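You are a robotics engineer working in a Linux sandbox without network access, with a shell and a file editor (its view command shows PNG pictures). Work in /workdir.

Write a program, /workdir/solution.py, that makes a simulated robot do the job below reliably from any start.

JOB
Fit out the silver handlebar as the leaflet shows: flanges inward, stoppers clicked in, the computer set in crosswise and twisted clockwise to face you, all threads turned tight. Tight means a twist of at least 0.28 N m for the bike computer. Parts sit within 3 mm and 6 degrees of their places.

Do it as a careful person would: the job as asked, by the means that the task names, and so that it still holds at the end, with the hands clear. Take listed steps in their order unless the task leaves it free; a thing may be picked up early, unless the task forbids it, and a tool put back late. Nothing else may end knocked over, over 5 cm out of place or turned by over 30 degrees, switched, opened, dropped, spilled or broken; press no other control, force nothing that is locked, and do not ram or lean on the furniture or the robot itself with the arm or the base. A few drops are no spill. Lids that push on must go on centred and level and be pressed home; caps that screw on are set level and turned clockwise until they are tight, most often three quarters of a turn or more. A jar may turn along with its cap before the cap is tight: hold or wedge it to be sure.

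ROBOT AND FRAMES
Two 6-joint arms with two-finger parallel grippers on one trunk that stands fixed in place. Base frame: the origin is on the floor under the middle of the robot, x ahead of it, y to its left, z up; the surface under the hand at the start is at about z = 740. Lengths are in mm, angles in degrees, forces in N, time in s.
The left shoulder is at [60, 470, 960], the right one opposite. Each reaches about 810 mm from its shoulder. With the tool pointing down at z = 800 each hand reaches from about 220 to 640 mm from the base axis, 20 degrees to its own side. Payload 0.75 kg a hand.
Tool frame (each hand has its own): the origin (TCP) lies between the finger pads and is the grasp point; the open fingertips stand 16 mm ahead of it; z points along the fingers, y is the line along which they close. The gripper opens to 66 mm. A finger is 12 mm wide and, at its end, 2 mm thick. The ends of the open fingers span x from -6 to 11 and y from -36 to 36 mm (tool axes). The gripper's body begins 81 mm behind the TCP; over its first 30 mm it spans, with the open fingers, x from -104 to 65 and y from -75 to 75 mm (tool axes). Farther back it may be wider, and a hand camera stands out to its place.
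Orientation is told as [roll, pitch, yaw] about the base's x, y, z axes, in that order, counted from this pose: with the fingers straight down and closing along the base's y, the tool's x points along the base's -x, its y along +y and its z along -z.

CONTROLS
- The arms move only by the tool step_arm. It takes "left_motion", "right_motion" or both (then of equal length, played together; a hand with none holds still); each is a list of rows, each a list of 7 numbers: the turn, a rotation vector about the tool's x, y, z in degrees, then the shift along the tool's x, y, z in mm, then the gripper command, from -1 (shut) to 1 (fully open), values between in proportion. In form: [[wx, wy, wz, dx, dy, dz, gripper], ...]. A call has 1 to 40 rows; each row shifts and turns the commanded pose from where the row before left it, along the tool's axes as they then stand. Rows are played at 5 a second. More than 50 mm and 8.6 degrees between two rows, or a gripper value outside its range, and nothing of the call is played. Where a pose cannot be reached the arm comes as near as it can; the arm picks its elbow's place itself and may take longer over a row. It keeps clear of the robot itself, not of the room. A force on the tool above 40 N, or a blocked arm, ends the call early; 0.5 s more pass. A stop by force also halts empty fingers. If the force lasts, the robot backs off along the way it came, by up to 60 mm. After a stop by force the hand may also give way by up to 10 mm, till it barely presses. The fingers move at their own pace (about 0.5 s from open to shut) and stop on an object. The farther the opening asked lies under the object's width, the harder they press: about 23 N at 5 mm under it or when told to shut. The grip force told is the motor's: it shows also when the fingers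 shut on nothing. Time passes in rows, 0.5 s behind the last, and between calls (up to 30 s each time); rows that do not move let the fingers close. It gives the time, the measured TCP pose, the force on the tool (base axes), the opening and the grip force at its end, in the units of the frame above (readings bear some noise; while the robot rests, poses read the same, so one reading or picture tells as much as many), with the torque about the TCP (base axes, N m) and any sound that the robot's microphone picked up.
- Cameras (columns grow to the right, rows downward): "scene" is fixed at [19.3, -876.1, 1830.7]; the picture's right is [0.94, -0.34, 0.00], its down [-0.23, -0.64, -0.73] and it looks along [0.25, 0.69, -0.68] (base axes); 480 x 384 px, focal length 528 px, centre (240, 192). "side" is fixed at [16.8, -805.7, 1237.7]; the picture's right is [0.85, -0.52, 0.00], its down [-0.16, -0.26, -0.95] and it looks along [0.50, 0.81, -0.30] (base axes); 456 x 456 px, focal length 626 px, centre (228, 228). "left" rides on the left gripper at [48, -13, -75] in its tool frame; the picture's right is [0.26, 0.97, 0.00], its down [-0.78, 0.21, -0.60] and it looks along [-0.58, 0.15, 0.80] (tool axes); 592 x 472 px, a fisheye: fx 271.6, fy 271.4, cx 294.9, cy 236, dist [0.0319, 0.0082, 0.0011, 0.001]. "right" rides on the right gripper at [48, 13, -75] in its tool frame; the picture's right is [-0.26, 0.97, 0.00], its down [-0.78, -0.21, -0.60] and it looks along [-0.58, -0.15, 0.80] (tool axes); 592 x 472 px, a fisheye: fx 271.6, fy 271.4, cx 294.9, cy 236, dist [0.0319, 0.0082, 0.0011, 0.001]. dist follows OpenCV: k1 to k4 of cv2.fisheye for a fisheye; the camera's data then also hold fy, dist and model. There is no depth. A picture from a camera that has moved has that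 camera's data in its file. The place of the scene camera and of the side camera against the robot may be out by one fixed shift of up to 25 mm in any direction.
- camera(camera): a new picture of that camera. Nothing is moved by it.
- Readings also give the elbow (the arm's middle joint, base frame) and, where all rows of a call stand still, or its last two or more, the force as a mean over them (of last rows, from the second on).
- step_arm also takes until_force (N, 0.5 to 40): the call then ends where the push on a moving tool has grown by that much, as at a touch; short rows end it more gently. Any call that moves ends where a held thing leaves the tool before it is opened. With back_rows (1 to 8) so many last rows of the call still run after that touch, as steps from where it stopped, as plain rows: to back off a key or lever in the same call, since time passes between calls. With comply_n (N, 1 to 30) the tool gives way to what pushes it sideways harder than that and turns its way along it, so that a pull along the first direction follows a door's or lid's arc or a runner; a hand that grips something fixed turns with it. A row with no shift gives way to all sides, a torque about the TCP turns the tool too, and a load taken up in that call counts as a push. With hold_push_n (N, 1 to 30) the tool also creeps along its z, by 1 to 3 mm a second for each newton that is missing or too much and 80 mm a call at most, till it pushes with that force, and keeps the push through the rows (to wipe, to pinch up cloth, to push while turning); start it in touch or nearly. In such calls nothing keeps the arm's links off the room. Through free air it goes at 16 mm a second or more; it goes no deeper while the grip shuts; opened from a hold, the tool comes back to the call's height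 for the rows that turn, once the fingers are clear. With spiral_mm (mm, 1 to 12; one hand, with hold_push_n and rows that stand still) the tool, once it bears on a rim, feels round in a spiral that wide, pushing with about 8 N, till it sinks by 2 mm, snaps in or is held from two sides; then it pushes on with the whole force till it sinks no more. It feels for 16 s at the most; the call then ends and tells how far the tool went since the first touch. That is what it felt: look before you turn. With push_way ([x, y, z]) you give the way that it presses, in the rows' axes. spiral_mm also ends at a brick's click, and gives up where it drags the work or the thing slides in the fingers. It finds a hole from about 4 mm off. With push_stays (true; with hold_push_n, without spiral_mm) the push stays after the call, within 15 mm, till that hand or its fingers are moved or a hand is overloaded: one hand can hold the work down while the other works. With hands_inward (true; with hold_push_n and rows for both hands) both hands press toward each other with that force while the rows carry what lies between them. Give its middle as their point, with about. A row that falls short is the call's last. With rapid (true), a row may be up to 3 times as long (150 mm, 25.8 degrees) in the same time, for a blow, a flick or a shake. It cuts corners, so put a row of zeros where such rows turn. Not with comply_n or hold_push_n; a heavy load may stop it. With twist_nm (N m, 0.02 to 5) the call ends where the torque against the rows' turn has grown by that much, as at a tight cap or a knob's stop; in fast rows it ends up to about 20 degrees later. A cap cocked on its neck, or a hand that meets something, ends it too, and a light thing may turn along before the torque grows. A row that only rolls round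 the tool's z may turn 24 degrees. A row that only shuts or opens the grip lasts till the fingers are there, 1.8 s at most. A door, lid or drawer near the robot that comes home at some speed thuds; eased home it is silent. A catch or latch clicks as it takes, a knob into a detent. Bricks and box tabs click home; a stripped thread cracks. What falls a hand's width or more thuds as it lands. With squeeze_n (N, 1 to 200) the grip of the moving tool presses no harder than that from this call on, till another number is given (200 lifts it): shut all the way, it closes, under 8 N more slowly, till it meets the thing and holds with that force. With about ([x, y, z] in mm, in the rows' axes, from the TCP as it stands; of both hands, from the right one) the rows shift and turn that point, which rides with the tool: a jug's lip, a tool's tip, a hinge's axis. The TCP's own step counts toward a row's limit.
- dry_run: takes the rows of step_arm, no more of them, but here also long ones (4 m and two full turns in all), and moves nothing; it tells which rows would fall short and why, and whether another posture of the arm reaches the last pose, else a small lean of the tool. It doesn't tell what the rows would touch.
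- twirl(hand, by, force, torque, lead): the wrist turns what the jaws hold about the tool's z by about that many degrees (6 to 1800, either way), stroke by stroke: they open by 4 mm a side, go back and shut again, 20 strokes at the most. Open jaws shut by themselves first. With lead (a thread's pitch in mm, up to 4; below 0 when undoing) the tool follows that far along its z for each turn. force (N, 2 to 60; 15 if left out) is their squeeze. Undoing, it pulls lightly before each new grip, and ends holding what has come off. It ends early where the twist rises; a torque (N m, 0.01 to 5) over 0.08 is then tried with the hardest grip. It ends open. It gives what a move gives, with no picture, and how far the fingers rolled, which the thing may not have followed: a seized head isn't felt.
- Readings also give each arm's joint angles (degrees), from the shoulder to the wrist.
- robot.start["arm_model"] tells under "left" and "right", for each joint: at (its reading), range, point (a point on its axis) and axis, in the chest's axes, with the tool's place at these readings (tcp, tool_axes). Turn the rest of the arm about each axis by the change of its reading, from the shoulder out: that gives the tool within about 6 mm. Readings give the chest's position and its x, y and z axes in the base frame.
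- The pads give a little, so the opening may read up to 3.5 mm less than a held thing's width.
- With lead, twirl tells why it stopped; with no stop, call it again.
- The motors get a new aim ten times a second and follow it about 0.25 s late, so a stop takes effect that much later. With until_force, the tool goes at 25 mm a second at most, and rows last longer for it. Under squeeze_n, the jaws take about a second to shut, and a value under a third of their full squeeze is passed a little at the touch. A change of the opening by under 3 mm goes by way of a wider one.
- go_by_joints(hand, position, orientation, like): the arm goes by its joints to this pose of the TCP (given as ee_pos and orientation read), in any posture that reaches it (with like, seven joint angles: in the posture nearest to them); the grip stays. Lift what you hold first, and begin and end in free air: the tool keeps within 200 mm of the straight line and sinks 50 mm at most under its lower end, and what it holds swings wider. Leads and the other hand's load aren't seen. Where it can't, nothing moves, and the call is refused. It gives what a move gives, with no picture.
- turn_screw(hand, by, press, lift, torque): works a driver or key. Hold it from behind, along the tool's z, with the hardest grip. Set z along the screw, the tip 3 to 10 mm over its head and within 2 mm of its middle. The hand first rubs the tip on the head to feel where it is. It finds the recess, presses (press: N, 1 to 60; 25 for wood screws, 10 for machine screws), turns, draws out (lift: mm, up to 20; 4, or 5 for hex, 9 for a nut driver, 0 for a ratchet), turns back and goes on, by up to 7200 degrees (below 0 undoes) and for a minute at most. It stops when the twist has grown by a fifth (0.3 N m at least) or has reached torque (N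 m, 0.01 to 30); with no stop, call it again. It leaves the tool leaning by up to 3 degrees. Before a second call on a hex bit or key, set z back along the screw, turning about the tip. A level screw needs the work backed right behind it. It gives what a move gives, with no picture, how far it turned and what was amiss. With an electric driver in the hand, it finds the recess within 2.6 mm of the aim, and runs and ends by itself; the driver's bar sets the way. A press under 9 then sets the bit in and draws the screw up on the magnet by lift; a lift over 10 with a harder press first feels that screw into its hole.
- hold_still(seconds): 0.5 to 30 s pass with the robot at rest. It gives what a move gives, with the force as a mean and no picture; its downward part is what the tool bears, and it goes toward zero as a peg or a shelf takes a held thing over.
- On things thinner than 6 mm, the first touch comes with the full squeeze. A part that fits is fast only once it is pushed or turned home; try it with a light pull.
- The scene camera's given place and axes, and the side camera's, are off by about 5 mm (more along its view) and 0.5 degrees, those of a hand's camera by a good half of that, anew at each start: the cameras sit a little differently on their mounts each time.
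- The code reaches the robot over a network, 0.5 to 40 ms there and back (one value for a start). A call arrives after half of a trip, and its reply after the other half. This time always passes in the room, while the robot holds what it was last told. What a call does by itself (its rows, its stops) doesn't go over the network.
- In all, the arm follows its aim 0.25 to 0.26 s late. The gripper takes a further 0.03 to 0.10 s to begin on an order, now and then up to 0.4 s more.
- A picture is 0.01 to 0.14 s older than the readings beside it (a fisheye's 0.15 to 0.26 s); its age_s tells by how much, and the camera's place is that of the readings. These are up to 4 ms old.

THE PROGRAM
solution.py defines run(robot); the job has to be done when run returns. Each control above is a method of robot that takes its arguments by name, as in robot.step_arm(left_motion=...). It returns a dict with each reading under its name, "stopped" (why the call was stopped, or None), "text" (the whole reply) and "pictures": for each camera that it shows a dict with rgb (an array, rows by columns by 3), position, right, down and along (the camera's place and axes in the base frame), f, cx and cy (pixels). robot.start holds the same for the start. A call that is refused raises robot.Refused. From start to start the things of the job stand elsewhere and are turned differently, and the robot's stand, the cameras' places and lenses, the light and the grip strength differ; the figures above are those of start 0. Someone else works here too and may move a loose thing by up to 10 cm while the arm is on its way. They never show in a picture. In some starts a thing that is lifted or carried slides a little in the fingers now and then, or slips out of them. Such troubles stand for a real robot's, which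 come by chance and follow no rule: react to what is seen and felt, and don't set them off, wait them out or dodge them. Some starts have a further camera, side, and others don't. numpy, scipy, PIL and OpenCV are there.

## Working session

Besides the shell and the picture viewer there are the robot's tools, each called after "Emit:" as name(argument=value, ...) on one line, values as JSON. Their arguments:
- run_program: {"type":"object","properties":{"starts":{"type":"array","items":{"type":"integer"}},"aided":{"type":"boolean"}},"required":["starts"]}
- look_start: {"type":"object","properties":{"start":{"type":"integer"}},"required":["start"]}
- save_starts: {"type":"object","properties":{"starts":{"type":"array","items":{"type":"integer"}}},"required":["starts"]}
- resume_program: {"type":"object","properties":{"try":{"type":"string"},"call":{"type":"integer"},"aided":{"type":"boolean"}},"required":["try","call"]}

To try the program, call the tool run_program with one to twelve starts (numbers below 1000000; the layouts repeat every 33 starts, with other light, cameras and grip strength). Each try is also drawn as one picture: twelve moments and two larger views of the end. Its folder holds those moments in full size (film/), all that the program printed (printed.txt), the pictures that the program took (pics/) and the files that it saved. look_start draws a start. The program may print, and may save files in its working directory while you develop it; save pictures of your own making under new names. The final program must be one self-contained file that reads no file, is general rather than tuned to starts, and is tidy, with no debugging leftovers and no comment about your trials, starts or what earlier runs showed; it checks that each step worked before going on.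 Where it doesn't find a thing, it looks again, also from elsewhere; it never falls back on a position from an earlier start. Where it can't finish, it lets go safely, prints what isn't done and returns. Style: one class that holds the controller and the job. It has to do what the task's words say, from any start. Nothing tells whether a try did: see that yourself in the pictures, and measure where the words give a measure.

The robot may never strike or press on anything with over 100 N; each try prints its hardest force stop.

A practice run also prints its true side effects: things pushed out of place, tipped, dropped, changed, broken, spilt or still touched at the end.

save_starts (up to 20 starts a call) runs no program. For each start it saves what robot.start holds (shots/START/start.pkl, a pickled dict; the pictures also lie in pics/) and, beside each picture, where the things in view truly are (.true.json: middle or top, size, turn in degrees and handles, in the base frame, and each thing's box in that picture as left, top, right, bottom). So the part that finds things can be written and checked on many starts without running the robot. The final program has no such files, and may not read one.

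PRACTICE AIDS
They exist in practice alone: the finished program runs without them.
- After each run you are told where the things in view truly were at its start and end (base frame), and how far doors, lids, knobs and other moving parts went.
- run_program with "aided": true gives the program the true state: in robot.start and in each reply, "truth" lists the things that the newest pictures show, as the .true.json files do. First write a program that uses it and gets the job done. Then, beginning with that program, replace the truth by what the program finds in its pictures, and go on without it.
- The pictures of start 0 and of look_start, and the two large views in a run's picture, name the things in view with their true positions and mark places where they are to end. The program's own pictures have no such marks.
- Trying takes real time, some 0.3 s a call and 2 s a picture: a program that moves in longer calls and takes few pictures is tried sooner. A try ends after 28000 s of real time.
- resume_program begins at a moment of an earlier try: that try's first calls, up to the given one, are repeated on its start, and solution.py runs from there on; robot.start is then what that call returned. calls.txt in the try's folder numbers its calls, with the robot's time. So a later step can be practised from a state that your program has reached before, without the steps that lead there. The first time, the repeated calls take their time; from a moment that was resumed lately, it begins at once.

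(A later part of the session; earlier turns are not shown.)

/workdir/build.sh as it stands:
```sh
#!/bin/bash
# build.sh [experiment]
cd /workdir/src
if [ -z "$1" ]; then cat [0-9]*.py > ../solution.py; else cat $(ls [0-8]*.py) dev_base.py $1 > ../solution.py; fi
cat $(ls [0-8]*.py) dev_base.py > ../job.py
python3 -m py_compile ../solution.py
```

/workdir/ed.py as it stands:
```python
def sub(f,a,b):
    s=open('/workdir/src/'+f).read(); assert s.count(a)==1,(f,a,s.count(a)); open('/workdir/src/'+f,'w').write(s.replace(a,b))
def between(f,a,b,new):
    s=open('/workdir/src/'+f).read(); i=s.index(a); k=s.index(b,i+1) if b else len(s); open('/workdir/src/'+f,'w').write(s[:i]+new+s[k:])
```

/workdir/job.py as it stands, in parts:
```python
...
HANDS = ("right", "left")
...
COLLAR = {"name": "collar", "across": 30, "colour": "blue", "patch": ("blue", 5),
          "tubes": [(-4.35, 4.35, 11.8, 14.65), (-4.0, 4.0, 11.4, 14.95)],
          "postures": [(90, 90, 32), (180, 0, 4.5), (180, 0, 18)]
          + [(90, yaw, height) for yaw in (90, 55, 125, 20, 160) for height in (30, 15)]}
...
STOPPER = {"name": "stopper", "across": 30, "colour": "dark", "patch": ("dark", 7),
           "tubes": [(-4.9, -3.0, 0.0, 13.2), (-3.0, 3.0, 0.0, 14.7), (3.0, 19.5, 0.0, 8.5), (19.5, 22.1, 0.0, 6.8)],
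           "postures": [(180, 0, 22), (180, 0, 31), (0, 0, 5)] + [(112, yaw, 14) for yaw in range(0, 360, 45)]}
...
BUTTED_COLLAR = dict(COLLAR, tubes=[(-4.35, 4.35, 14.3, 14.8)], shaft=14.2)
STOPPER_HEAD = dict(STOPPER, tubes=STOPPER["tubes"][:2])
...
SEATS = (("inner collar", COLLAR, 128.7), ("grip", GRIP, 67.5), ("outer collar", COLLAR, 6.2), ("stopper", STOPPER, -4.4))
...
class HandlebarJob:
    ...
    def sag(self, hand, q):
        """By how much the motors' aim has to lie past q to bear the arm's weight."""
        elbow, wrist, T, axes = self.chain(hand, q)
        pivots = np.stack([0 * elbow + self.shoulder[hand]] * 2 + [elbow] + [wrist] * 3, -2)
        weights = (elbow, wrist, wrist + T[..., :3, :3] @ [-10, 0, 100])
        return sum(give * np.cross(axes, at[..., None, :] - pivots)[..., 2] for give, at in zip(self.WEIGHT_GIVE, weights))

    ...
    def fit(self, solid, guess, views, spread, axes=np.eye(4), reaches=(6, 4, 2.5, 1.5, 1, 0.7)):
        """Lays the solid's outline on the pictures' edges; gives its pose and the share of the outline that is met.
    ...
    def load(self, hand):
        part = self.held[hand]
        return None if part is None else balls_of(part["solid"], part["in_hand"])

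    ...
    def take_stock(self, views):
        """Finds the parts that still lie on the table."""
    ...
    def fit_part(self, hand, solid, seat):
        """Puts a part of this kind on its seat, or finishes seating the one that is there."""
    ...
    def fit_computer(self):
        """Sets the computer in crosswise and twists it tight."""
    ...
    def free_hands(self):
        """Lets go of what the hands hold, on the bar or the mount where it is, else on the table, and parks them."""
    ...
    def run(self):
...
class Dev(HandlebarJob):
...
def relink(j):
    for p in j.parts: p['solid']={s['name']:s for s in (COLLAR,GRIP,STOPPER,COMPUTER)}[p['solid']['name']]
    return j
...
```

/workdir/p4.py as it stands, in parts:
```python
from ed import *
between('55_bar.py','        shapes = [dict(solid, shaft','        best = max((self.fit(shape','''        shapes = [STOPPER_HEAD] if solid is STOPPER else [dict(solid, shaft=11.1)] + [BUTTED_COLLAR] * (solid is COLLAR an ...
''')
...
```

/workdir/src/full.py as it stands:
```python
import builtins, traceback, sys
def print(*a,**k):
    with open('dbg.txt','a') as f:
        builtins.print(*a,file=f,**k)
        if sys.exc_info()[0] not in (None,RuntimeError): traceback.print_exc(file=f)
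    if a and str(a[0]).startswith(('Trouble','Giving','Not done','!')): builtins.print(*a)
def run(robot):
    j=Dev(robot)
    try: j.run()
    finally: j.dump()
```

Emit:
run_program(starts=[12,2,1,21,11,16], aided=true)

```text
start 12: the program crashed; ended at 97 s after 70 calls; force stops 0; side effects: hb inner right is still touched; picture: runs/037_start12/film.png
truly, at the start (base frame, mm): lock collar middle [457.0, 339.0, 772.0], turned -168.0 degrees; lock collar middle [499.0, 156.0, 772.0], turned 13.0 degrees; flanged grip middle [478.0, 247.0, 772.0], turned 8.0 degrees; lock collar middle [396.0, -120.0, 772.0], turned -173.0 degrees; lock collar middle [423.0, -306.0, 772.0], turned 8.0 degrees; flanged grip middle [410.0, -214.0, 772.0], turned 4.0 degrees; bar end stopper middle [383.0, 53.0, 753.0], turned 12.0 degrees; bar end stopper middle [512.0, -294.0, 753.0], turned -84.0 degrees; bike computer middle [405.0, -43.0, 750.0], turned -169.0 degrees; left grip rest middle [486.0, 211.0, 756.0], turned -77.0 degrees; right grip rest middle [415.0, -251.0, 756.0], turned -82.0 degrees; handlebar leaflet middle [721.0, -152.0, 873.0], turned -90.0 degrees
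truly, at the end (base frame, mm): lock collar middle [457.0, 339.0, 772.0], turned -168.0 degrees; lock collar middle [499.0, 156.0, 772.0], turned 13.0 degrees; flanged grip middle [478.0, 247.0, 772.0], turned 8.0 degrees; lock collar middle [565.0, -413.0, 865.0], turned -6.0 degrees; lock collar middle [423.0, -307.0, 772.0], turned -175.0 degrees; flanged grip middle [410.0, -214.0, 772.0], turned 8.0 degrees; bar end stopper middle [383.0, 53.0, 753.0], turned 12.0 degrees; bar end stopper middle [512.0, -294.0, 753.0], turned -84.0 degrees; bike computer middle [405.0, -43.0, 750.0], turned -169.0 degrees; finned pad middle [500.0, -611.0, 771.0], turned -90.0 degrees; right grip rest middle [415.0, -251.0, 756.0], turned -82.0 degrees; pad board middle [500.0, -635.0, 752.0], turned -90.0 degrees; finned pad middle [500.0, -663.0, 771.0], turned -90.0 degrees; handlebar leaflet middle [721.0, -152.0, 873.0], turned -90.0 degrees; cassette lockring middle [398.0, 622.0, 765.0], turned -90.0 degrees; eleven tooth sprocket middle [398.0, 707.0, 766.0], turned -90.0 degrees
Traceback (most recent call last):
  File "solution.py", line 1750, in run
    try: j.run()
         ~~~~~^^
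  File "solution.py", line 1680, in run
    while steps and self.persist(*steps[0][1:]):
                    ~~~~~~~~~~~~^^^^^^^^^^^^^^^
  File "solution.py", line 1667, in persist
    step(*arguments)
    ~~~~^^^^^^^^^^^^
  File "solution.py", line 1373, in fit_part
    self.thread(hand, seat)
    ~~~~~~~~~~~^^^^^^^^^^^^
  File "solution.py", line 1271, in thread
    if self.started(hand) or "snap" in self.heard:
       ~~~~~~~~~~~~^^^^^^
  File "solution.py", line 1252, in started
    T, share = self.seen_on_bar(hand, solid, self.station(hand, T), [self.look(hand)], 4)
               ~~~~~~~~~~~~~~~~^^^^^^^^^^^^^^^^^^^^^^^^^^^^^^^^^^^^^^^^^^^^^^^^^^^^^^^^^^
  File "solution.py", line 1202, in seen_on_bar
    shapes = [STOPPER_HEAD] if solid is STOPPER else [dict(solid, shaft=11.1)] + [BUTTED_COLLAR] * (solid is COLLAR and near < 20)
                                                                                 ~~~~~~~~~~~~~~~~^~~~~~~~~~~~~~~~~~~~~~~~~~~~~~~~~
TypeError: can't multiply sequence by non-int of type 'numpy.bool'

start 2: the program crashed; ended at 101 s after 70 calls; force stops 0; side effects: hb inner right is still touched; picture: runs/037_start2/film.png
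truly, at the start (base frame, mm): lock collar middle [389.0, 247.0, 772.0], turned -161.0 degrees; lock collar middle [455.0, 71.0, 772.0], turned 21.0 degrees; flanged grip middle [422.0, 159.0, 772.0], turned 16.0 degrees; lock collar middle [400.0, -208.0, 772.0], turned 179.0 degrees; lock collar middle [400.0, -396.0, 772.0], turned 0.0 degrees; flanged grip middle [400.0, -303.0, 772.0], turned -4.0 degrees; bar end stopper middle [307.0, 67.0, 753.0], turned -142.0 degrees; bar end stopper middle [492.0, -253.0, 753.0], turned -50.0 degrees; bike computer middle [311.0, -312.0, 750.0], turned 15.0 degrees; left grip rest middle [435.0, 124.0, 756.0], turned -69.0 degrees; right grip rest middle [400.0, -340.0, 756.0], turned -90.0 degrees; handlebar leaflet middle [670.0, 3.0, 873.0], turned -95.0 degrees
truly, at the end (base frame, mm): lock collar middle [389.0, 247.0, 772.0], turned -161.0 degrees; lock collar middle [455.0, 71.0, 772.0], turned 21.0 degrees; flanged grip middle [422.0, 159.0, 772.0], turned 16.0 degrees; lock collar middle [515.0, -465.0, 865.0], turned -4.0 degrees; lock collar middle [400.0, -397.0, 772.0], turned 6.0 degrees; flanged grip middle [399.0, -303.0, 772.0], turned -180.0 degrees; bar end stopper middle [307.0, 67.0, 753.0], turned -142.0 degrees; bar end stopper middle [492.0, -253.0, 753.0], turned -50.0 degrees; bike computer middle [311.0, -312.0, 750.0], turned 15.0 degrees; right grip rest middle [399.0, -340.0, 756.0], turned -90.0 degrees; finned pad middle [450.0, -661.0, 771.0], turned -90.0 degrees; pad board middle [450.0, -685.0, 752.0], turned -90.0 degrees; finned pad middle [450.0, -713.0, 771.0], turned -90.0 degrees; cassette lockring middle [348.0, 572.0, 765.0], turned -90.0 degrees; eleven tooth sprocket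 middle [348.0, 657.0, 766.0], turned -90.0 degrees; sprocket spacer middle [500.0, 556.0, 767.0], turned -90.0 degrees
Traceback (most recent call last):
  File "solution.py", line 1750, in run
    try: j.run()
         ~~~~~^^
  File "solution.py", line 1680, in run
    while steps and self.persist(*steps[0][1:]):
                    ~~~~~~~~~~~~^^^^^^^^^^^^^^^
  File "solution.py", line 1667, in persist
    step(*arguments)
    ~~~~^^^^^^^^^^^^
  File "solution.py", line 1373, in fit_part
    self.thread(hand, seat)
    ~~~~~~~~~~~^^^^^^^^^^^^
  File "solution.py", line 1271, in thread
    if self.started(hand) or "snap" in self.heard:
       ~~~~~~~~~~~~^^^^^^
  File "solution.py", line 1252, in started
    T, share = self.seen_on_bar(hand, solid, self.station(hand, T), [self.look(hand)], 4)
               ~~~~~~~~~~~~~~~~^^^^^^^^^^^^^^^^^^^^^^^^^^^^^^^^^^^^^^^^^^^^^^^^^^^^^^^^^^
  File "solution.py", line 1202, in seen_on_bar
    shapes = [STOPPER_HEAD] if solid is STOPPER else [dict(solid, shaft=11.1)] + [BUTTED_COLLAR] * (solid is COLLAR and near < 20)
                                                                                 ~~~~~~~~~~~~~~~~^~~~~~~~~~~~~~~~~~~~~~~~~~~~~~~~~
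TypeError: can't multiply sequence by non-int of type 'numpy.bool'

start 1: the program crashed; ended at 109 s after 71 calls; force stops 0; side effects: hb inner right is still touched; picture: runs/037_start1/film.png
truly, at the start (base frame, mm): lock collar middle [386.0, 376.0, 772.0], turned -175.0 degrees; lock collar middle [408.0, 189.0, 772.0], turned 7.0 degrees; flanged grip middle [397.0, 282.0, 772.0], turned 2.0 degrees; lock collar middle [316.0, -111.0, 772.0], turned 177.0 degrees; lock collar middle [312.0, -299.0, 772.0], turned -1.0 degrees; flanged grip middle [314.0, -205.0, 772.0], turned -6.0 degrees; bar end stopper middle [421.0, -50.0, 761.0], turned 97.0 degrees; bar end stopper middle [443.0, -168.0, 753.0], turned 27.0 degrees; bike computer middle [281.0, 91.0, 750.0], turned -152.0 degrees; left grip rest middle [402.0, 245.0, 756.0], turned -83.0 degrees; right grip rest middle [313.0, -242.0, 756.0], turned -91.0 degrees; handlebar leaflet middle [660.0, -94.0, 873.0], turned -98.0 degrees
truly, at the end (base frame, mm): lock collar middle [386.0, 376.0, 772.0], turned -175.0 degrees; lock collar middle [408.0, 189.0, 772.0], turned 7.0 degrees; flanged grip middle [397.0, 282.0, 772.0], turned 2.0 degrees; lock collar middle [465.0, -367.0, 865.0], turned 0.0 degrees; lock collar middle [312.0, -299.0, 772.0], turned 0.0 degrees; flanged grip middle [314.0, -205.0, 772.0], turned -180.0 degrees; bar end stopper middle [421.0, -50.0, 761.0], turned 97.0 degrees; bar end stopper middle [443.0, -168.0, 753.0], turned 27.0 degrees; bike computer middle [281.0, 91.0, 750.0], turned -152.0 degrees; finned pad middle [400.0, -561.0, 771.0], turned -90.0 degrees; right grip rest middle [313.0, -242.0, 756.0], turned -91.0 degrees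; pad board middle [400.0, -585.0, 752.0], turned -90.0 degrees; finned pad middle [400.0, -613.0, 771.0], turned -90.0 degrees; cassette lockring middle [298.0, 672.0, 765.0], turned -90.0 degrees; handlebar leaflet middle [660.0, -94.0, 873.0], turned -98.0 degrees; eleven tooth sprocket middle [298.0, 757.0, 766.0], turned -90.0 degrees
Traceback (most recent call last):
  File "solution.py", line 1750, in run
    try: j.run()
         ~~~~~^^
  File "solution.py", line 1680, in run
    while steps and self.persist(*steps[0][1:]):
                    ~~~~~~~~~~~~^^^^^^^^^^^^^^^
  File "solution.py", line 1667, in persist
    step(*arguments)
    ~~~~^^^^^^^^^^^^
  File "solution.py", line 1373, in fit_part
    self.thread(hand, seat)
    ~~~~~~~~~~~^^^^^^^^^^^^
  File "solution.py", line 1271, in thread
    if self.started(hand) or "snap" in self.heard:
       ~~~~~~~~~~~~^^^^^^
  File "solution.py", line 1252, in started
    T, share = self.seen_on_bar(hand, solid, self.station(hand, T), [self.look(hand)], 4)
               ~~~~~~~~~~~~~~~~^^^^^^^^^^^^^^^^^^^^^^^^^^^^^^^^^^^^^^^^^^^^^^^^^^^^^^^^^^
  File "solution.py", line 1202, in seen_on_bar
    shapes = [STOPPER_HEAD] if solid is STOPPER else [dict(solid, shaft=11.1)] + [BUTTED_COLLAR] * (solid is COLLAR and near < 20)
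                                                                                 ~~~~~~~~~~~~~~~~^~~~~~~~~~~~~~~~~~~~~~~~~~~~~~~~~
TypeError: can't multiply sequence by non-int of type 'numpy.bool'

start 21: the program crashed; ended at 100 s after 71 calls; force stops 0; side effects: hb inner right is still touched; picture: runs/037_start21/film.png
truly, at the start (base frame, mm): lock collar middle [478.0, 369.0, 772.0], turned -180.0 degrees; lock collar middle [483.0, 181.0, 772.0], turned 1.0 degrees; flanged grip middle [481.0, 275.0, 772.0], turned -3.0 degrees; lock collar middle [376.0, -130.0, 772.0], turned 170.0 degrees; lock collar middle [364.0, -317.0, 772.0], turned -4.0 degrees; flanged grip middle [370.0, -224.0, 772.0], turned -7.0 degrees; bar end stopper middle [478.0, -98.0, 753.0], turned 95.0 degrees; bar end stopper middle [329.0, -418.0, 753.0], turned -8.0 degrees; bike computer middle [399.0, 279.0, 750.0], turned 13.0 degrees; right grip rest middle [367.0, -261.0, 756.0], turned -94.0 degrees; left grip rest middle [482.0, 238.0, 756.0], turned -89.0 degrees; handlebar leaflet middle [671.0, -73.0, 873.0], turned -98.0 degrees
truly, at the end (base frame, mm): lock collar middle [478.0, 369.0, 772.0], turned -180.0 degrees; lock collar middle [483.0, 181.0, 772.0], turned 1.0 degrees; flanged grip middle [481.0, 275.0, 772.0], turned -3.0 degrees; lock collar middle [514.0, -368.0, 865.0], turned -4.0 degrees; lock collar middle [363.0, -317.0, 772.0], turned -3.0 degrees; flanged grip middle [369.0, -224.0, 772.0], turned 176.0 degrees; bar end stopper middle [478.0, -98.0, 753.0], turned 95.0 degrees; bar end stopper middle [329.0, -418.0, 753.0], turned -8.0 degrees; bike computer middle [399.0, 279.0, 750.0], turned 13.0 degrees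; finned pad middle [450.0, -561.0, 771.0], turned -90.0 degrees; right grip rest middle [367.0, -261.0, 756.0], turned -94.0 degrees; pad board middle [450.0, -585.0, 752.0], turned -90.0 degrees; finned pad middle [450.0, -613.0, 771.0], turned -90.0 degrees; cassette lockring middle [348.0, 672.0, 765.0], turned -90.0 degrees; handlebar leaflet middle [671.0, -73.0, 873.0], turned -98.0 degrees; sprocket spacer middle [500.0, 656.0, 767.0], turned -90.0 degrees
Traceback (most recent call last):
  File "solution.py", line 1750, in run
    try: j.run()
         ~~~~~^^
  File "solution.py", line 1680, in run
    while steps and self.persist(*steps[0][1:]):
                    ~~~~~~~~~~~~^^^^^^^^^^^^^^^
  File "solution.py", line 1667, in persist
    step(*arguments)
    ~~~~^^^^^^^^^^^^
  File "solution.py", line 1373, in fit_part
    self.thread(hand, seat)
    ~~~~~~~~~~~^^^^^^^^^^^^
  File "solution.py", line 1271, in thread
    if self.started(hand) or "snap" in self.heard:
       ~~~~~~~~~~~~^^^^^^
  File "solution.py", line 1252, in started
    T, share = self.seen_on_bar(hand, solid, self.station(hand, T), [self.look(hand)], 4)
               ~~~~~~~~~~~~~~~~^^^^^^^^^^^^^^^^^^^^^^^^^^^^^^^^^^^^^^^^^^^^^^^^^^^^^^^^^^
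  File "solution.py", line 1202, in seen_on_bar
    shapes = [STOPPER_HEAD] if solid is STOPPER else [dict(solid, shaft=11.1)] + [BUTTED_COLLAR] * (solid is COLLAR and near < 20)
                                                                                 ~~~~~~~~~~~~~~~~^~~~~~~~~~~~~~~~~~~~~~~~~~~~~~~~~
TypeError: can't multiply sequence by non-int of type 'numpy.bool'

start 11: the program crashed; ended at 101 s after 74 calls; force stops 0; side effects: hb inner right is still touched; picture: runs/037_start11/film.png
truly, at the start (base frame, mm): lock collar middle [406.0, 225.0, 772.0], turned 171.0 degrees; lock collar middle [380.0, 39.0, 772.0], turned -8.0 degrees; flanged grip middle [393.0, 131.0, 772.0], turned -12.0 degrees; lock collar middle [440.0, -219.0, 772.0], turned -175.0 degrees; lock collar middle [462.0, -406.0, 772.0], turned 7.0 degrees; flanged grip middle [451.0, -313.0, 772.0], turned 2.0 degrees; bar end stopper middle [464.0, 304.0, 753.0], turned 92.0 degrees; bar end stopper middle [354.0, -349.0, 753.0], turned 9.0 degrees; bike computer middle [367.0, -123.0, 750.0], turned -35.0 degrees; left grip rest middle [388.0, 95.0, 756.0], turned -98.0 degrees; right grip rest middle [456.0, -350.0, 756.0], turned -83.0 degrees
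truly, at the end (base frame, mm): lock collar middle [406.0, 225.0, 772.0], turned 171.0 degrees; lock collar middle [380.0, 39.0, 772.0], turned -8.0 degrees; flanged grip middle [393.0, 131.0, 772.0], turned -12.0 degrees; lock collar middle [565.0, -461.0, 865.0], turned -4.0 degrees; lock collar middle [462.0, -406.0, 772.0], turned 7.0 degrees; flanged grip middle [451.0, -313.0, 772.0], turned -173.0 degrees; bar end stopper middle [464.0, 304.0, 753.0], turned 92.0 degrees; bar end stopper middle [354.0, -349.0, 753.0], turned 9.0 degrees; bike computer middle [367.0, -123.0, 750.0], turned -35.0 degrees; right grip rest middle [456.0, -350.0, 756.0], turned -83.0 degrees; finned pad middle [500.0, -661.0, 771.0], turned -90.0 degrees; pad board middle [500.0, -685.0, 752.0], turned -90.0 degrees; finned pad middle [500.0, -713.0, 771.0], turned -90.0 degrees; cassette lockring middle [398.0, 572.0, 765.0], turned -90.0 degrees; handlebar leaflet middle [746.0, -201.0, 873.0], turned -81.0 degrees; eleven tooth sprocket middle [398.0, 657.0, 766.0], turned -90.0 degrees
Traceback (most recent call last):
  File "solution.py", line 1750, in run
    try: j.run()
         ~~~~~^^
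  File "solution.py", line 1680, in run
    while steps and self.persist(*steps[0][1:]):
                    ~~~~~~~~~~~~^^^^^^^^^^^^^^^
  File "solution.py", line 1667, in persist
    step(*arguments)
    ~~~~^^^^^^^^^^^^
  File "solution.py", line 1373, in fit_part
    self.thread(hand, seat)
    ~~~~~~~~~~~^^^^^^^^^^^^
  File "solution.py", line 1271, in thread
    if self.started(hand) or "snap" in self.heard:
       ~~~~~~~~~~~~^^^^^^
  File "solution.py", line 1252, in started
    T, share = self.seen_on_bar(hand, solid, self.station(hand, T), [self.look(hand)], 4)
               ~~~~~~~~~~~~~~~~^^^^^^^^^^^^^^^^^^^^^^^^^^^^^^^^^^^^^^^^^^^^^^^^^^^^^^^^^^
  File "solution.py", line 1202, in seen_on_bar
    shapes = [STOPPER_HEAD] if solid is STOPPER else [dict(solid, shaft=11.1)] + [BUTTED_COLLAR] * (solid is COLLAR and near < 20)
                                                                                 ~~~~~~~~~~~~~~~~^~~~~~~~~~~~~~~~~~~~~~~~~~~~~~~~~
TypeError: can't multiply sequence by non-int of type 'numpy.bool'

start 16: the program crashed; ended at 103 s after 73 calls; force stops 0; side effects: hb inner right is still touched; picture: runs/037_start16/film.png
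truly, at the start (base frame, mm): lock collar middle [380.0, 305.0, 772.0], turned -178.0 degrees; lock collar middle [390.0, 117.0, 772.0], turned 3.0 degrees; flanged grip middle [385.0, 211.0, 772.0], turned -1.0 degrees; lock collar middle [493.0, -219.0, 772.0], turned 172.0 degrees; lock collar middle [472.0, -406.0, 772.0], turned -7.0 degrees; flanged grip middle [482.0, -313.0, 772.0], turned -11.0 degrees; bar end stopper middle [476.0, 107.0, 753.0], turned -128.0 degrees; bar end stopper middle [331.0, -358.0, 753.0], turned 38.0 degrees; bike computer middle [298.0, 126.0, 750.0], turned 171.0 degrees; left grip rest middle [387.0, 174.0, 756.0], turned -87.0 degrees; right grip rest middle [478.0, -350.0, 756.0], turned -96.0 degrees
truly, at the end (base frame, mm): lock collar middle [380.0, 305.0, 772.0], turned -178.0 degrees; lock collar middle [390.0, 117.0, 772.0], turned 3.0 degrees; flanged grip middle [385.0, 211.0, 772.0], turned -1.0 degrees; lock collar middle [515.0, -415.0, 865.0], turned -6.0 degrees; lock collar middle [472.0, -406.0, 772.0], turned -6.0 degrees; flanged grip middle [484.0, -313.0, 772.0], turned -7.0 degrees; bar end stopper middle [476.0, 107.0, 753.0], turned -128.0 degrees; bar end stopper middle [331.0, -358.0, 753.0], turned 38.0 degrees; bike computer middle [298.0, 126.0, 750.0], turned 171.0 degrees; right grip rest middle [479.0, -349.0, 756.0], turned -97.0 degrees; finned pad middle [450.0, -611.0, 771.0], turned -90.0 degrees; pad board middle [450.0, -635.0, 752.0], turned -90.0 degrees; finned pad middle [450.0, -663.0, 771.0], turned -90.0 degrees; cassette lockring middle [348.0, 622.0, 765.0], turned -90.0 degrees; eleven tooth sprocket middle [348.0, 707.0, 766.0], turned -90.0 degrees; sprocket spacer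 middle [500.0, 606.0, 767.0], turned -90.0 degrees
Traceback (most recent call last):
  File "solution.py", line 1750, in run
    try: j.run()
         ~~~~~^^
  File "solution.py", line 1680, in run
    while steps and self.persist(*steps[0][1:]):
                    ~~~~~~~~~~~~^^^^^^^^^^^^^^^
  File "solution.py", line 1667, in persist
    step(*arguments)
    ~~~~^^^^^^^^^^^^
  File "solution.py", line 1373, in fit_part
    self.thread(hand, seat)
    ~~~~~~~~~~~^^^^^^^^^^^^
  File "solution.py", line 1271, in thread
    if self.started(hand) or "snap" in self.heard:
       ~~~~~~~~~~~~^^^^^^
  File "solution.py", line 1252, in started
    T, share = self.seen_on_bar(hand, solid, self.station(hand, T), [self.look(hand)], 4)
               ~~~~~~~~~~~~~~~~^^^^^^^^^^^^^^^^^^^^^^^^^^^^^^^^^^^^^^^^^^^^^^^^^^^^^^^^^^
  File "solution.py", line 1202, in seen_on_bar
    shapes = [STOPPER_HEAD] if solid is STOPPER else [dict(solid, shaft=11.1)] + [BUTTED_COLLAR] * (solid is COLLAR and near < 20)
                                                                                 ~~~~~~~~~~~~~~~~^~~~~~~~~~~~~~~~~~~~~~~~~~~~~~~~~
TypeError: can't multiply sequence by non-int of type 'numpy.bool'
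```

```bash
cd /workdir && python3 - <<'E'
from ed import *
sub('55_bar.py','''        shapes = [STOPPER_HEAD] if solid is STOPPER else [dict(solid, shaft=11.1)] + [BUTTED_COLLAR] * (solid is COLLAR and near < 20)
''','''        shapes = [STOPPER_HEAD if solid is STOPPER else dict(solid, shaft=11.1)]
        if solid is COLLAR and near < 20:
            shapes.append(BUTTED_COLLAR)
''')
sub('full.py',"    try: j.run()\n","    try: j.run()\n    except Exception as e: print('! CRASH',repr(e)[:150],traceback.extract_tb(e.__traceback__)[-1].name)\n")
E
./build.sh full.py; rm -rf runs/037_*; cat > mock.py <<'E'
"""Kinematic mock: exercises control flow; perception runs on a logged picture but its result is replaced."""
from util import *
import job
class Mock(Dev):
    pass
def make(run):
    j=relink(load(run,fresh=False,name='log')); V=j.views; j.views=[]; j.hist=[]; j.troubles=(RuntimeError,)
    class R:
        Refused=RuntimeError; start=j.start; n=0
    j.robot=R(); j.upset=False; j.held=dict.fromkeys(HANDS); j.heard=[]; j.reply=dict(j.reply,stopped=None)
    def play(aims,**o):
        j.robot.n+=1
        for h,p in aims.items():
            j.aim[h]=np.array(p[-1]); j.q[h]=j.aim[h]-j.sag(h,j.aim[h]-j.sag(h,j.aim[h]))
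            j.reply[h+'_width']=max(j.opening[h],0 if j.opening[h] else getattr(j,'expect',28))
            j.reply[h+'_wrist_torque']=[0,0,.8]
    j.play=play; j.FRICTION=j.FRICTION*0
    def look(h,rested=False):
        v=dict([v for v in V if v['hand']==h][-1],q=j.q[h].copy()); j.views.append(v); return v
    j.look=look; fit=j.fit
    def fake(solid,guess,views,spread,*a,**k):
        fit(solid,guess,views,spread,np.eye(4),(2,)); return guess,.9 if views else 0
    j.fit=fake; j.mark=lambda n:None
    pick=j.pick
    def p2(part,plan): j.expect=part['solid']['across']-2; pick(part,plan)
    j.pick=p2
    return j,V
if __name__=='__main__':
    j,V=make(sys.argv[1]); j.parts=[]; j.fit,f=Dev.fit.__get__(j),j.fit; j.take_stock(V[:20]); j.fit=f
    ci=j.click_in
    def c2(h,p): ci(h,p); j.heard.append('snap')
    j.click_in=c2
    for name,solid,seat in SEATS: j.fit_part('right',solid,seat)
    try: j.fit_computer()
    except RuntimeError as e: print(e)
    j.free_hands()
E
python3 mock.py 035_start4 2>&1 | grep -v stroke | cut -c1-110 | tail -32
```

```text
  at #9 [ 2.37  2.84  7.94  0.75 -0.62 -0.01] F [-0.1, -0.1, 0.5] w 46.0
  pre #20 [ 0.52  0.63 -3.71 -0.03  0.34 -0.05] F [-0.1, -0.1, 0.5] w 28
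   tip [ 0.    0.   13.55] [0. 0.] 0.90 []
  gap 4.0 0.9 []
  press 22.8 #35 [-5.04 22.96 12.58  1.58 -1.51  1.86] F [-0.1, -0.1, 0.5] w 28
  gap -22.8 0.9 []
  at #44 [ 2.47  2.54  6.66  0.64 -0.62 -0.01] F [-0.1, -0.1, 0.5] w 46.0
  pre #55 [ 0.58  0.61 -3.52 -0.01  0.33 -0.05] F [-0.1, -0.1, 0.5] w 28
   tip [ 0.    0.   13.43] [0. 0.] 0.90 []
  press 22.0 #62 [-5.26 24.14 11.69  1.94 -1.44  2.01] F [-0.1, -0.1, 0.5] w 28
  gap -22.0 0.9 []
  at #71 [ 0.18  0.1   3.    0.16 -0.29 -0.  ] F [-0.1, -0.1, 0.5] w 46.0
  pre #82 [ 0.66  0.19 -3.75 -0.09  0.32  0.  ] F [-0.1, -0.1, 0.5] w 28
   tip [ 0.    0.   13.28] [0. 0.] 0.90 []
  gap -3.1 0.9 []
  press 22.9 #92 [-1.64 21.19  8.91  1.2  -1.15  1.66] F [-0.1, -0.1, 0.5] w 28
  gap -22.9 0.9 []
  at #101 [ 0.26  0.69  2.79  0.3  -0.28  0.14] F [-0.1, -0.1, 0.5] w 46.0
  pre #112 [ 0.09  0.35  3.88  0.12 -0.39 -0.17] F [-0.1, -0.1, 0.5] w 28
   tip [ 3.46 -1.43 13.18] [1.04 0.32] 1.00 []
  gap 4.5 0.9 []
  near [] #121 [-1.6  -1.66 -5.03  0.15  0.72 -0.16] F [-0.1, -0.1, 0.5] w 28
  thumb 9 [] #122 [-4.59 24.78  5.69  1.12 -0.23  2.45] F [-0.1, -0.1, 0.5] w 28
  thumb 14 [] #123 [-8.61 38.16  7.81  1.64 -0.2   3.87] F [-0.1, -0.1, 0.5] w 28
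  thumb 19 [] #124 [-12.71  51.44  10.12   2.15  -0.2    5.28] F [-0.1, -0.1, 0.5] w 28
  gap 4.5 0.9 ['snap']
  force 0.0 -1.8366926385285751
  pushed right 30 [  1.   1. -10.  28.] #137 [ 1.04  1.02 -0.97  0.06 -0.02 -0.03] F [-0.1, -0.1, 0.5] w 28
  at #145 [ 2.2   2.99  7.11  0.76 -0.54 -0.09] F [-0.1, -0.1, 0.5] w 62.0
no hand can get at the computer
```

Emit:
run_program(starts=[12,2,1,21,11], aided=true)

```text
start 12: the program ran to its end; ended at 1070 s after 871 calls; force stops 0; side effects: none; picture: runs/038_start12/film.png
truly, at the start (base frame, mm): lock collar middle [457.0, 339.0, 772.0], turned -168.0 degrees; lock collar middle [499.0, 156.0, 772.0], turned 13.0 degrees; flanged grip middle [478.0, 247.0, 772.0], turned 8.0 degrees; lock collar middle [396.0, -120.0, 772.0], turned -173.0 degrees; lock collar middle [423.0, -306.0, 772.0], turned 8.0 degrees; flanged grip middle [410.0, -214.0, 772.0], turned 4.0 degrees; bar end stopper middle [383.0, 53.0, 753.0], turned 12.0 degrees; bar end stopper middle [512.0, -294.0, 753.0], turned -84.0 degrees; bike computer middle [405.0, -43.0, 750.0], turned -169.0 degrees; left grip rest middle [486.0, 211.0, 756.0], turned -77.0 degrees; right grip rest middle [415.0, -251.0, 756.0], turned -82.0 degrees; handlebar leaflet middle [721.0, -152.0, 873.0], turned -90.0 degrees
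truly, at the end (base frame, mm): lock collar middle [577.0, 166.0, 865.0], turned 6.0 degrees; lock collar middle [564.0, 288.0, 865.0], turned 6.0 degrees; flanged grip middle [571.0, 227.0, 865.0], turned 6.0 degrees; lock collar middle [577.0, -296.0, 865.0], turned -6.0 degrees; lock collar middle [564.0, -418.0, 865.0], turned -6.0 degrees; flanged grip middle [571.0, -357.0, 865.0], turned -6.0 degrees; bar end stopper middle [564.0, 289.0, 865.0], turned -174.0 degrees; bar end stopper middle [564.0, -419.0, 865.0], turned 174.0 degrees; bike computer middle [668.0, -65.0, 887.0], turned -91.0 degrees; cassette lockring middle [398.0, 622.0, 765.0], turned -90.0 degrees; finned pad middle [500.0, -611.0, 771.0], turned -90.0 degrees; eleven tooth sprocket middle [398.0, 707.0, 766.0], turned -90.0 degrees; finned pad middle [500.0, -663.0, 771.0], turned -90.0 degrees; pad board middle [500.0, -635.0, 752.0], turned -90.0 degrees; sprocket spacer middle [550.0, 606.0, 767.0], turned -90.0 degrees; right grip rest middle [415.0, -251.0, 756.0], turned -82.0 degrees
Trouble: the computer does not turn in the mount.
Trouble: the computer does not turn in the mount.

start 2: the program ran to its end; ended at 604 s after 441 calls; force stops 0; side effects: none; picture: runs/038_start2/film.png
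truly, at the start (base frame, mm): lock collar middle [389.0, 247.0, 772.0], turned -161.0 degrees; lock collar middle [455.0, 71.0, 772.0], turned 21.0 degrees; flanged grip middle [422.0, 159.0, 772.0], turned 16.0 degrees; lock collar middle [400.0, -208.0, 772.0], turned 179.0 degrees; lock collar middle [400.0, -396.0, 772.0], turned 0.0 degrees; flanged grip middle [400.0, -303.0, 772.0], turned -4.0 degrees; bar end stopper middle [307.0, 67.0, 753.0], turned -142.0 degrees; bar end stopper middle [492.0, -253.0, 753.0], turned -50.0 degrees; bike computer middle [311.0, -312.0, 750.0], turned 15.0 degrees; left grip rest middle [435.0, 124.0, 756.0], turned -69.0 degrees; right grip rest middle [400.0, -340.0, 756.0], turned -90.0 degrees; handlebar leaflet middle [670.0, 3.0, 873.0], turned -95.0 degrees
truly, at the end (base frame, mm): lock collar middle [527.0, 116.0, 865.0], turned 6.0 degrees; lock collar middle [514.0, 238.0, 865.0], turned 6.0 degrees; flanged grip middle [521.0, 177.0, 865.0], turned 6.0 degrees; lock collar middle [527.0, -346.0, 865.0], turned -6.0 degrees; lock collar middle [514.0, -468.0, 865.0], turned -5.0 degrees; flanged grip middle [521.0, -407.0, 865.0], turned 173.0 degrees; bar end stopper middle [514.0, 239.0, 865.0], turned 6.0 degrees; bar end stopper middle [514.0, -469.0, 865.0], turned 174.0 degrees; bike computer middle [618.0, -115.0, 887.0], turned -90.0 degrees; cassette lockring middle [348.0, 572.0, 765.0], turned -90.0 degrees; right grip rest middle [398.0, -340.0, 756.0], turned -90.0 degrees; finned pad middle [450.0, -661.0, 771.0], turned -90.0 degrees; finned pad middle [450.0, -713.0, 771.0], turned -90.0 degrees; spacer board middle [420.0, 700.0, 754.0], turned -90.0 degrees; pad board middle [450.0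, -685.0, 752.0], turned -90.0 degrees

start 1: the program ran to its end; ended at 654 s after 439 calls; force stops 0; side effects: none; picture: runs/038_start1/film.png
truly, at the start (base frame, mm): lock collar middle [386.0, 376.0, 772.0], turned -175.0 degrees; lock collar middle [408.0, 189.0, 772.0], turned 7.0 degrees; flanged grip middle [397.0, 282.0, 772.0], turned 2.0 degrees; lock collar middle [316.0, -111.0, 772.0], turned 177.0 degrees; lock collar middle [312.0, -299.0, 772.0], turned -1.0 degrees; flanged grip middle [314.0, -205.0, 772.0], turned -6.0 degrees; bar end stopper middle [421.0, -50.0, 761.0], turned 97.0 degrees; bar end stopper middle [443.0, -168.0, 753.0], turned 27.0 degrees; bike computer middle [281.0, 91.0, 750.0], turned -152.0 degrees; left grip rest middle [402.0, 245.0, 756.0], turned -83.0 degrees; right grip rest middle [313.0, -242.0, 756.0], turned -91.0 degrees; handlebar leaflet middle [660.0, -94.0, 873.0], turned -98.0 degrees
truly, at the end (base frame, mm): lock collar middle [477.0, 216.0, 865.0], turned 6.0 degrees; lock collar middle [464.0, 338.0, 865.0], turned 6.0 degrees; flanged grip middle [471.0, 277.0, 865.0], turned 6.0 degrees; lock collar middle [477.0, -246.0, 865.0], turned -6.0 degrees; lock collar middle [464.0, -368.0, 865.0], turned 174.0 degrees; flanged grip middle [471.0, -307.0, 865.0], turned 174.0 degrees; bar end stopper middle [464.0, 339.0, 865.0], turned -174.0 degrees; bar end stopper middle [464.0, -369.0, 865.0], turned -6.0 degrees; bike computer middle [568.0, -15.0, 887.0], turned -90.0 degrees; finned pad middle [400.0, -561.0, 771.0], turned -90.0 degrees; finned pad middle [400.0, -613.0, 771.0], turned -90.0 degrees; pad board middle [400.0, -585.0, 752.0], turned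 -90.0 degrees; cassette lockring middle [298.0, 672.0, 765.0], turned -90.0 degrees; right grip rest middle [314.0, -242.0, 756.0], turned -92.0 degrees; left grip rest middle [403.0, 245.0, 756.0], turned -83.0 degrees; spacer board middle [370.0, 800.0, 754.0], turned -90.0 degrees

start 21: the program ran to its end; ended at 676 s after 475 calls; force stops 0; side effects: none; picture: runs/038_start21/film.png
truly, at the start (base frame, mm): lock collar middle [478.0, 369.0, 772.0], turned -180.0 degrees; lock collar middle [483.0, 181.0, 772.0], turned 1.0 degrees; flanged grip middle [481.0, 275.0, 772.0], turned -3.0 degrees; lock collar middle [376.0, -130.0, 772.0], turned 170.0 degrees; lock collar middle [364.0, -317.0, 772.0], turned -4.0 degrees; flanged grip middle [370.0, -224.0, 772.0], turned -7.0 degrees; bar end stopper middle [478.0, -98.0, 753.0], turned 95.0 degrees; bar end stopper middle [329.0, -418.0, 753.0], turned -8.0 degrees; bike computer middle [399.0, 279.0, 750.0], turned 13.0 degrees; right grip rest middle [367.0, -261.0, 756.0], turned -94.0 degrees; left grip rest middle [482.0, 238.0, 756.0], turned -89.0 degrees; handlebar leaflet middle [671.0, -73.0, 873.0], turned -98.0 degrees
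truly, at the end (base frame, mm): lock collar middle [527.0, 216.0, 865.0], turned 6.0 degrees; lock collar middle [514.0, 338.0, 865.0], turned 6.0 degrees; flanged grip middle [521.0, 277.0, 865.0], turned 6.0 degrees; lock collar middle [527.0, -246.0, 865.0], turned -6.0 degrees; lock collar middle [515.0, -368.0, 865.0], turned 174.0 degrees; flanged grip middle [521.0, -307.0, 865.0], turned -6.0 degrees; bar end stopper middle [514.0, 339.0, 865.0], turned -174.0 degrees; bar end stopper middle [514.0, -369.0, 865.0], turned 174.0 degrees; bike computer middle [618.0, -15.0, 887.0], turned -92.0 degrees; finned pad middle [450.0, -561.0, 771.0], turned -90.0 degrees; finned pad middle [450.0, -613.0, 771.0], turned -90.0 degrees; cassette lockring middle [348.0, 672.0, 765.0], turned -90.0 degrees; pad board middle [450.0, -585.0, 752.0], turned -90.0 degrees; right grip rest middle [365.0, -261.0, 756.0], turned -94.0 degrees; eleven tooth sprocket middle [348.0, 757.0, 766.0], turned -90.0 degrees; left grip rest middle [484.0, 238.0, 756.0], turned -88.0 degrees

start 11: the program ran to its end; ended at 622 s after 475 calls; force stops 0; side effects: none; picture: runs/038_start11/film.png
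truly, at the start (base frame, mm): lock collar middle [406.0, 225.0, 772.0], turned 171.0 degrees; lock collar middle [380.0, 39.0, 772.0], turned -8.0 degrees; flanged grip middle [393.0, 131.0, 772.0], turned -12.0 degrees; lock collar middle [440.0, -219.0, 772.0], turned -175.0 degrees; lock collar middle [462.0, -406.0, 772.0], turned 7.0 degrees; flanged grip middle [451.0, -313.0, 772.0], turned 2.0 degrees; bar end stopper middle [464.0, 304.0, 753.0], turned 92.0 degrees; bar end stopper middle [354.0, -349.0, 753.0], turned 9.0 degrees; bike computer middle [367.0, -123.0, 750.0], turned -35.0 degrees; left grip rest middle [388.0, 95.0, 756.0], turned -98.0 degrees; right grip rest middle [456.0, -350.0, 756.0], turned -83.0 degrees
truly, at the end (base frame, mm): lock collar middle [577.0, 116.0, 865.0], turned 6.0 degrees; lock collar middle [564.0, 238.0, 865.0], turned 6.0 degrees; flanged grip middle [571.0, 177.0, 865.0], turned 6.0 degrees; lock collar middle [577.0, -346.0, 865.0], turned -6.0 degrees; lock collar middle [564.0, -468.0, 865.0], turned 174.0 degrees; flanged grip middle [571.0, -407.0, 865.0], turned -6.0 degrees; bar end stopper middle [564.0, 239.0, 865.0], turned -174.0 degrees; bar end stopper middle [564.0, -469.0, 865.0], turned 174.0 degrees; bike computer middle [668.0, -115.0, 887.0], turned -89.0 degrees; cassette lockring middle [398.0, 572.0, 765.0], turned -90.0 degrees; eleven tooth sprocket middle [398.0, 657.0, 766.0], turned -90.0 degrees; right grip rest middle [457.0, -350.0, 756.0], turned -83.0 degrees; finned pad middle [500.0, -661.0, 771.0], turned -90.0 degrees; sprocket spacer middle [550.0, 556.0, 767.0], turned -90.0 degrees; twelve tooth sprocket middle [398.0, 742.0, 765.0], turned -90.0 degrees; finned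 pad middle [500.0, -713.0, 771.0], turned -90.0 degrees
```

```bash
cd /workdir; cat > sm.sh <<'E'
#!/bin/bash
# compact summary of a run's dbg files
for d in runs/$1_*; do f=$d/dbg.txt; echo "$(basename $d): tips $(grep -c '  tip' $f) picks $(grep -c '  at #' $f) unjam $(grep -c unjam $f) | thumbs $(grep thumb $f | awk '{printf "%s%s ",$2,($3=="[]"?"-":$3)}' | tr -d "[]'" ) | gaps $(grep '  gap' $f | awk '{printf "%s ",$2}') | over $(grep -c '  over' $f) reads $(grep -o 'read [-0-9.]*' $f | awk '{printf "%s ",$2}')"; done
E
chmod +x sm.sh; ./sm.sh 038; grep -A200 "MARK step8" runs/038_start12/dbg.txt | grep -v "^  force" | cut -c1-130 | head -24; grep -A200 "MARK step8" runs/038_start11/dbg.txt | cut -c1-130 | head -24
```

```text
038_start1: tips 8 picks 10 unjam 1 | thumbs 9snap 9snap  | gaps 3.6 1.4 0.1 3.1 1.6 3.4 0.4 3.9 0.8 0.6 2.0 1.7 5.4 0.7  | over 2 reads 90.1 62.8 0.1 
038_start11: tips 10 picks 9 unjam 2 | thumbs 9snap 9snap  | gaps 2.8 1.3 0.1 3.1 1.6 5.1 0.8 5.7 1.8 1.0 1.2 1.6 3.7 0.3  | over 2 reads 90.5 26.3 0.5 
038_start12: tips 8 picks 10 unjam 1 | thumbs 9snap 9snap  | gaps 4.4 0.8 -0.1 1.6 1.2 4.2 0.2 5.3 1.1 3.8 1.2 1.7 1.4 5.4 0.1  | over 3 reads 89.8 91.9 91.6 91.2 90.5 91.1 92.4 91.4 91.7 91.7 90.5 91.4 92.2 92.3 91.7 92.5 92.5 92.4 91.9 91.5 48.3 47.5 32.7 -0.7 
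038_start2: tips 8 picks 9 unjam 6 | thumbs 9snap 9snap  | gaps 2.0 1.3 -0.1 4.3 1.3 7.5 -0.1 4.8 1.7 -0.1 1.4 1.2 5.0 0.3  | over 2 reads 89.8 36.0 -0.4 
038_start21: tips 8 picks 10 unjam 0 | thumbs 9snap 9snap  | gaps 6.0 0.8 -0.1 2.6 1.4 4.3 -0.1 4.7 1.2 0.8 1.8 1.7 4.5 0.3  | over 3 reads 88.2 35.4 -2.1 
MARK step8 call 358 t 471.2
  at #368 [ 0.22 -0.11  0.1   0.   -0.   -0.06] F [3.7, 3.2, -2.3] w 61.9
  at #390 [ 0.43 -0.07  0.17  0.05 -0.17 -0.15] F [0.2, 1.3, -2.8] w 62.2
  over 28 #398 [-0.92 -0.05  0.87  0.27  0.27 -0.2 ] F [-6.0, -2.3, -0.8] w 44.9
  over 28 #407 [ 1.43 -0.39  4.59 -0.24 -0.58  0.23] F [-3.7, -0.8, -1.8] w 44.9
  over 28 #416 [ 0.33  0.57  0.08 -0.1   0.1   0.2 ] F [-8.7, -4.0, -1.0] w 44.9
  read 89.8 [0.08 0.39 0.22] [-0.23 -0.67] 0.99963886 ([668.0, -65.0, 888.0], -1.0, 0)
  pushed right -60 [-1.  0. 49. 44.] #435 [-0.33  0.73  0.58 -0.06 -0.13  0.04] F [-6.0, -3.8, 0.6] w 0.1
  read 91.9 [-0.22  0.9   0.29] [ 0.53 -0.71] 1.0 ([668.0, -65.0, 888.0], 1.0, 0)
  pushed right -62 [-1.  0. 49. 44.] #452 [-1.73 -0.01 -0.42 -0.05  0.47 -0.04] F [-2.0, -2.0, -1.5] w 0.0
  read 91.6 [0.01 0.4  0.4 ] [ 0.44 -0.56] 0.99242425 ([668.0, -65.0, 888.0], 1.0, 0)
  pushed right -62 [-1.  0. 49. 44.] #470 [-1.4  -0.38 -0.62 -0.19 -0.13  0.25] F [-5.6, -4.4, 0.6] w 0.0
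  read 91.2 [0.04 0.39 0.27] [ 0.54 -0.51] 0.97727275 ([668.0, -65.0, 888.0], 1.0, 0)
  pushed right -61 [-1.  0. 49. 44.] #487 [-0.74  0.27  0.59 -0.26 -0.06  0.38] F [-0.4, -0.4, 0.1] w 0.0
  read 90.5 [0.08 0.54 0.27] [ 0.47 -0.52] 1.0 ([668.0, -65.0, 888.0], 0.0, 0)
  pushed right -61 [-1.  0. 49. 44.] #504 [-0.82  0.18 -2.11 -0.4   0.06  0.57] F [-4.7, -4.0, -0.1] w 0.0
  read 91.1 [-0.03  0.45  0.24] [ 0.42 -0.43] 1.0 ([668.0, -65.0, 888.0], 1.0, 0)
  pushed right -61 [-1.  0. 49. 44.] #520 [-0.54  1.   -1.52 -0.2   0.3   0.16] F [-5.4, -4.6, 1.0] w 0.0
  read 92.4 [0.09 0.31 0.46] [ 0.35 -0.61] 0.9848485 ([668.0, -65.0, 888.0], 2.0, 0)
  pushed right -62 [-1.  0. 49. 44.] #536 [-0.61  0.42 -0.12 -0.01 -0.08  0.1 ] F [-3.1, -2.5, 1.1] w 0.0
  read 91.4 [-0.14  0.47  0.27] [ 0.52 -0.58] 1.0 ([668.0, -65.0, 888.0], 1.0, 0)
Trouble: the computer does not turn in the mount.
  read 91.7 [0.55 0.09 0.42] [-0.31 -0.7 ] 1.0 ([668.0, -65.0, 888.0], 1.0, 0)
  pushed right -62 [-1.  0. 49. 44.] #597 [ 0.36 -0.43  0.5  -0.06  0.17  0.06] F [-6.1, -5.0, 0.2] w 0.5
MARK step8 call 400 t 517.3
  at #415 [-0.53 -0.   -0.73 -0.2   0.1   0.3 ] F [1.9, 2.2, -2.5] w 61.8
  over 28 #423 [0.14 1.04 1.05 0.15 0.06 0.11] F [-4.5, -2.7, 0.0] w 45.3
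  over 28 #429 [-0.31  0.21 -0.27  0.    0.18 -0.17] F [4.2, 1.8, -0.6] w 45.3
  read 90.5 [ 0.2   0.01 -0.26] [ 0.11 -0.22] 1.0 ([668.0, -115.0, 888.0], 1.0, 0)
  force 7.552276344725021 1.5148055805948846
  pushed right -48 [-1.  0. 60. 50.] #454 [-5.32 13.96  4.88  0.19 -0.63  0.86] F [-1.8, -0.9, -1.7] w 0.0
  read 26.3 [ 0.08  0.2  -0.52] [ 0.31 -0.02] 1.0 ([668.0, -115.0, 887.0], -63.0, 0)
  pinch #461 [-0.53  0.8   0.14 -0.12 -0.07  0.11] F [-6.3, -2.9, 0.4] w 66.2
tw 8.8:0.25 tw 5.7:0.31 tw 4.3:0.29 tw 2.9:0.31 tw 1.6:0.34 tw 0.3:0.51 tw -0.8:0.94   read 0.5 [-0.62 -0.17 -0.62] [0.29 0.43] 1.
Fitted the computer.
MARK step9 call 474 t 617.9
```

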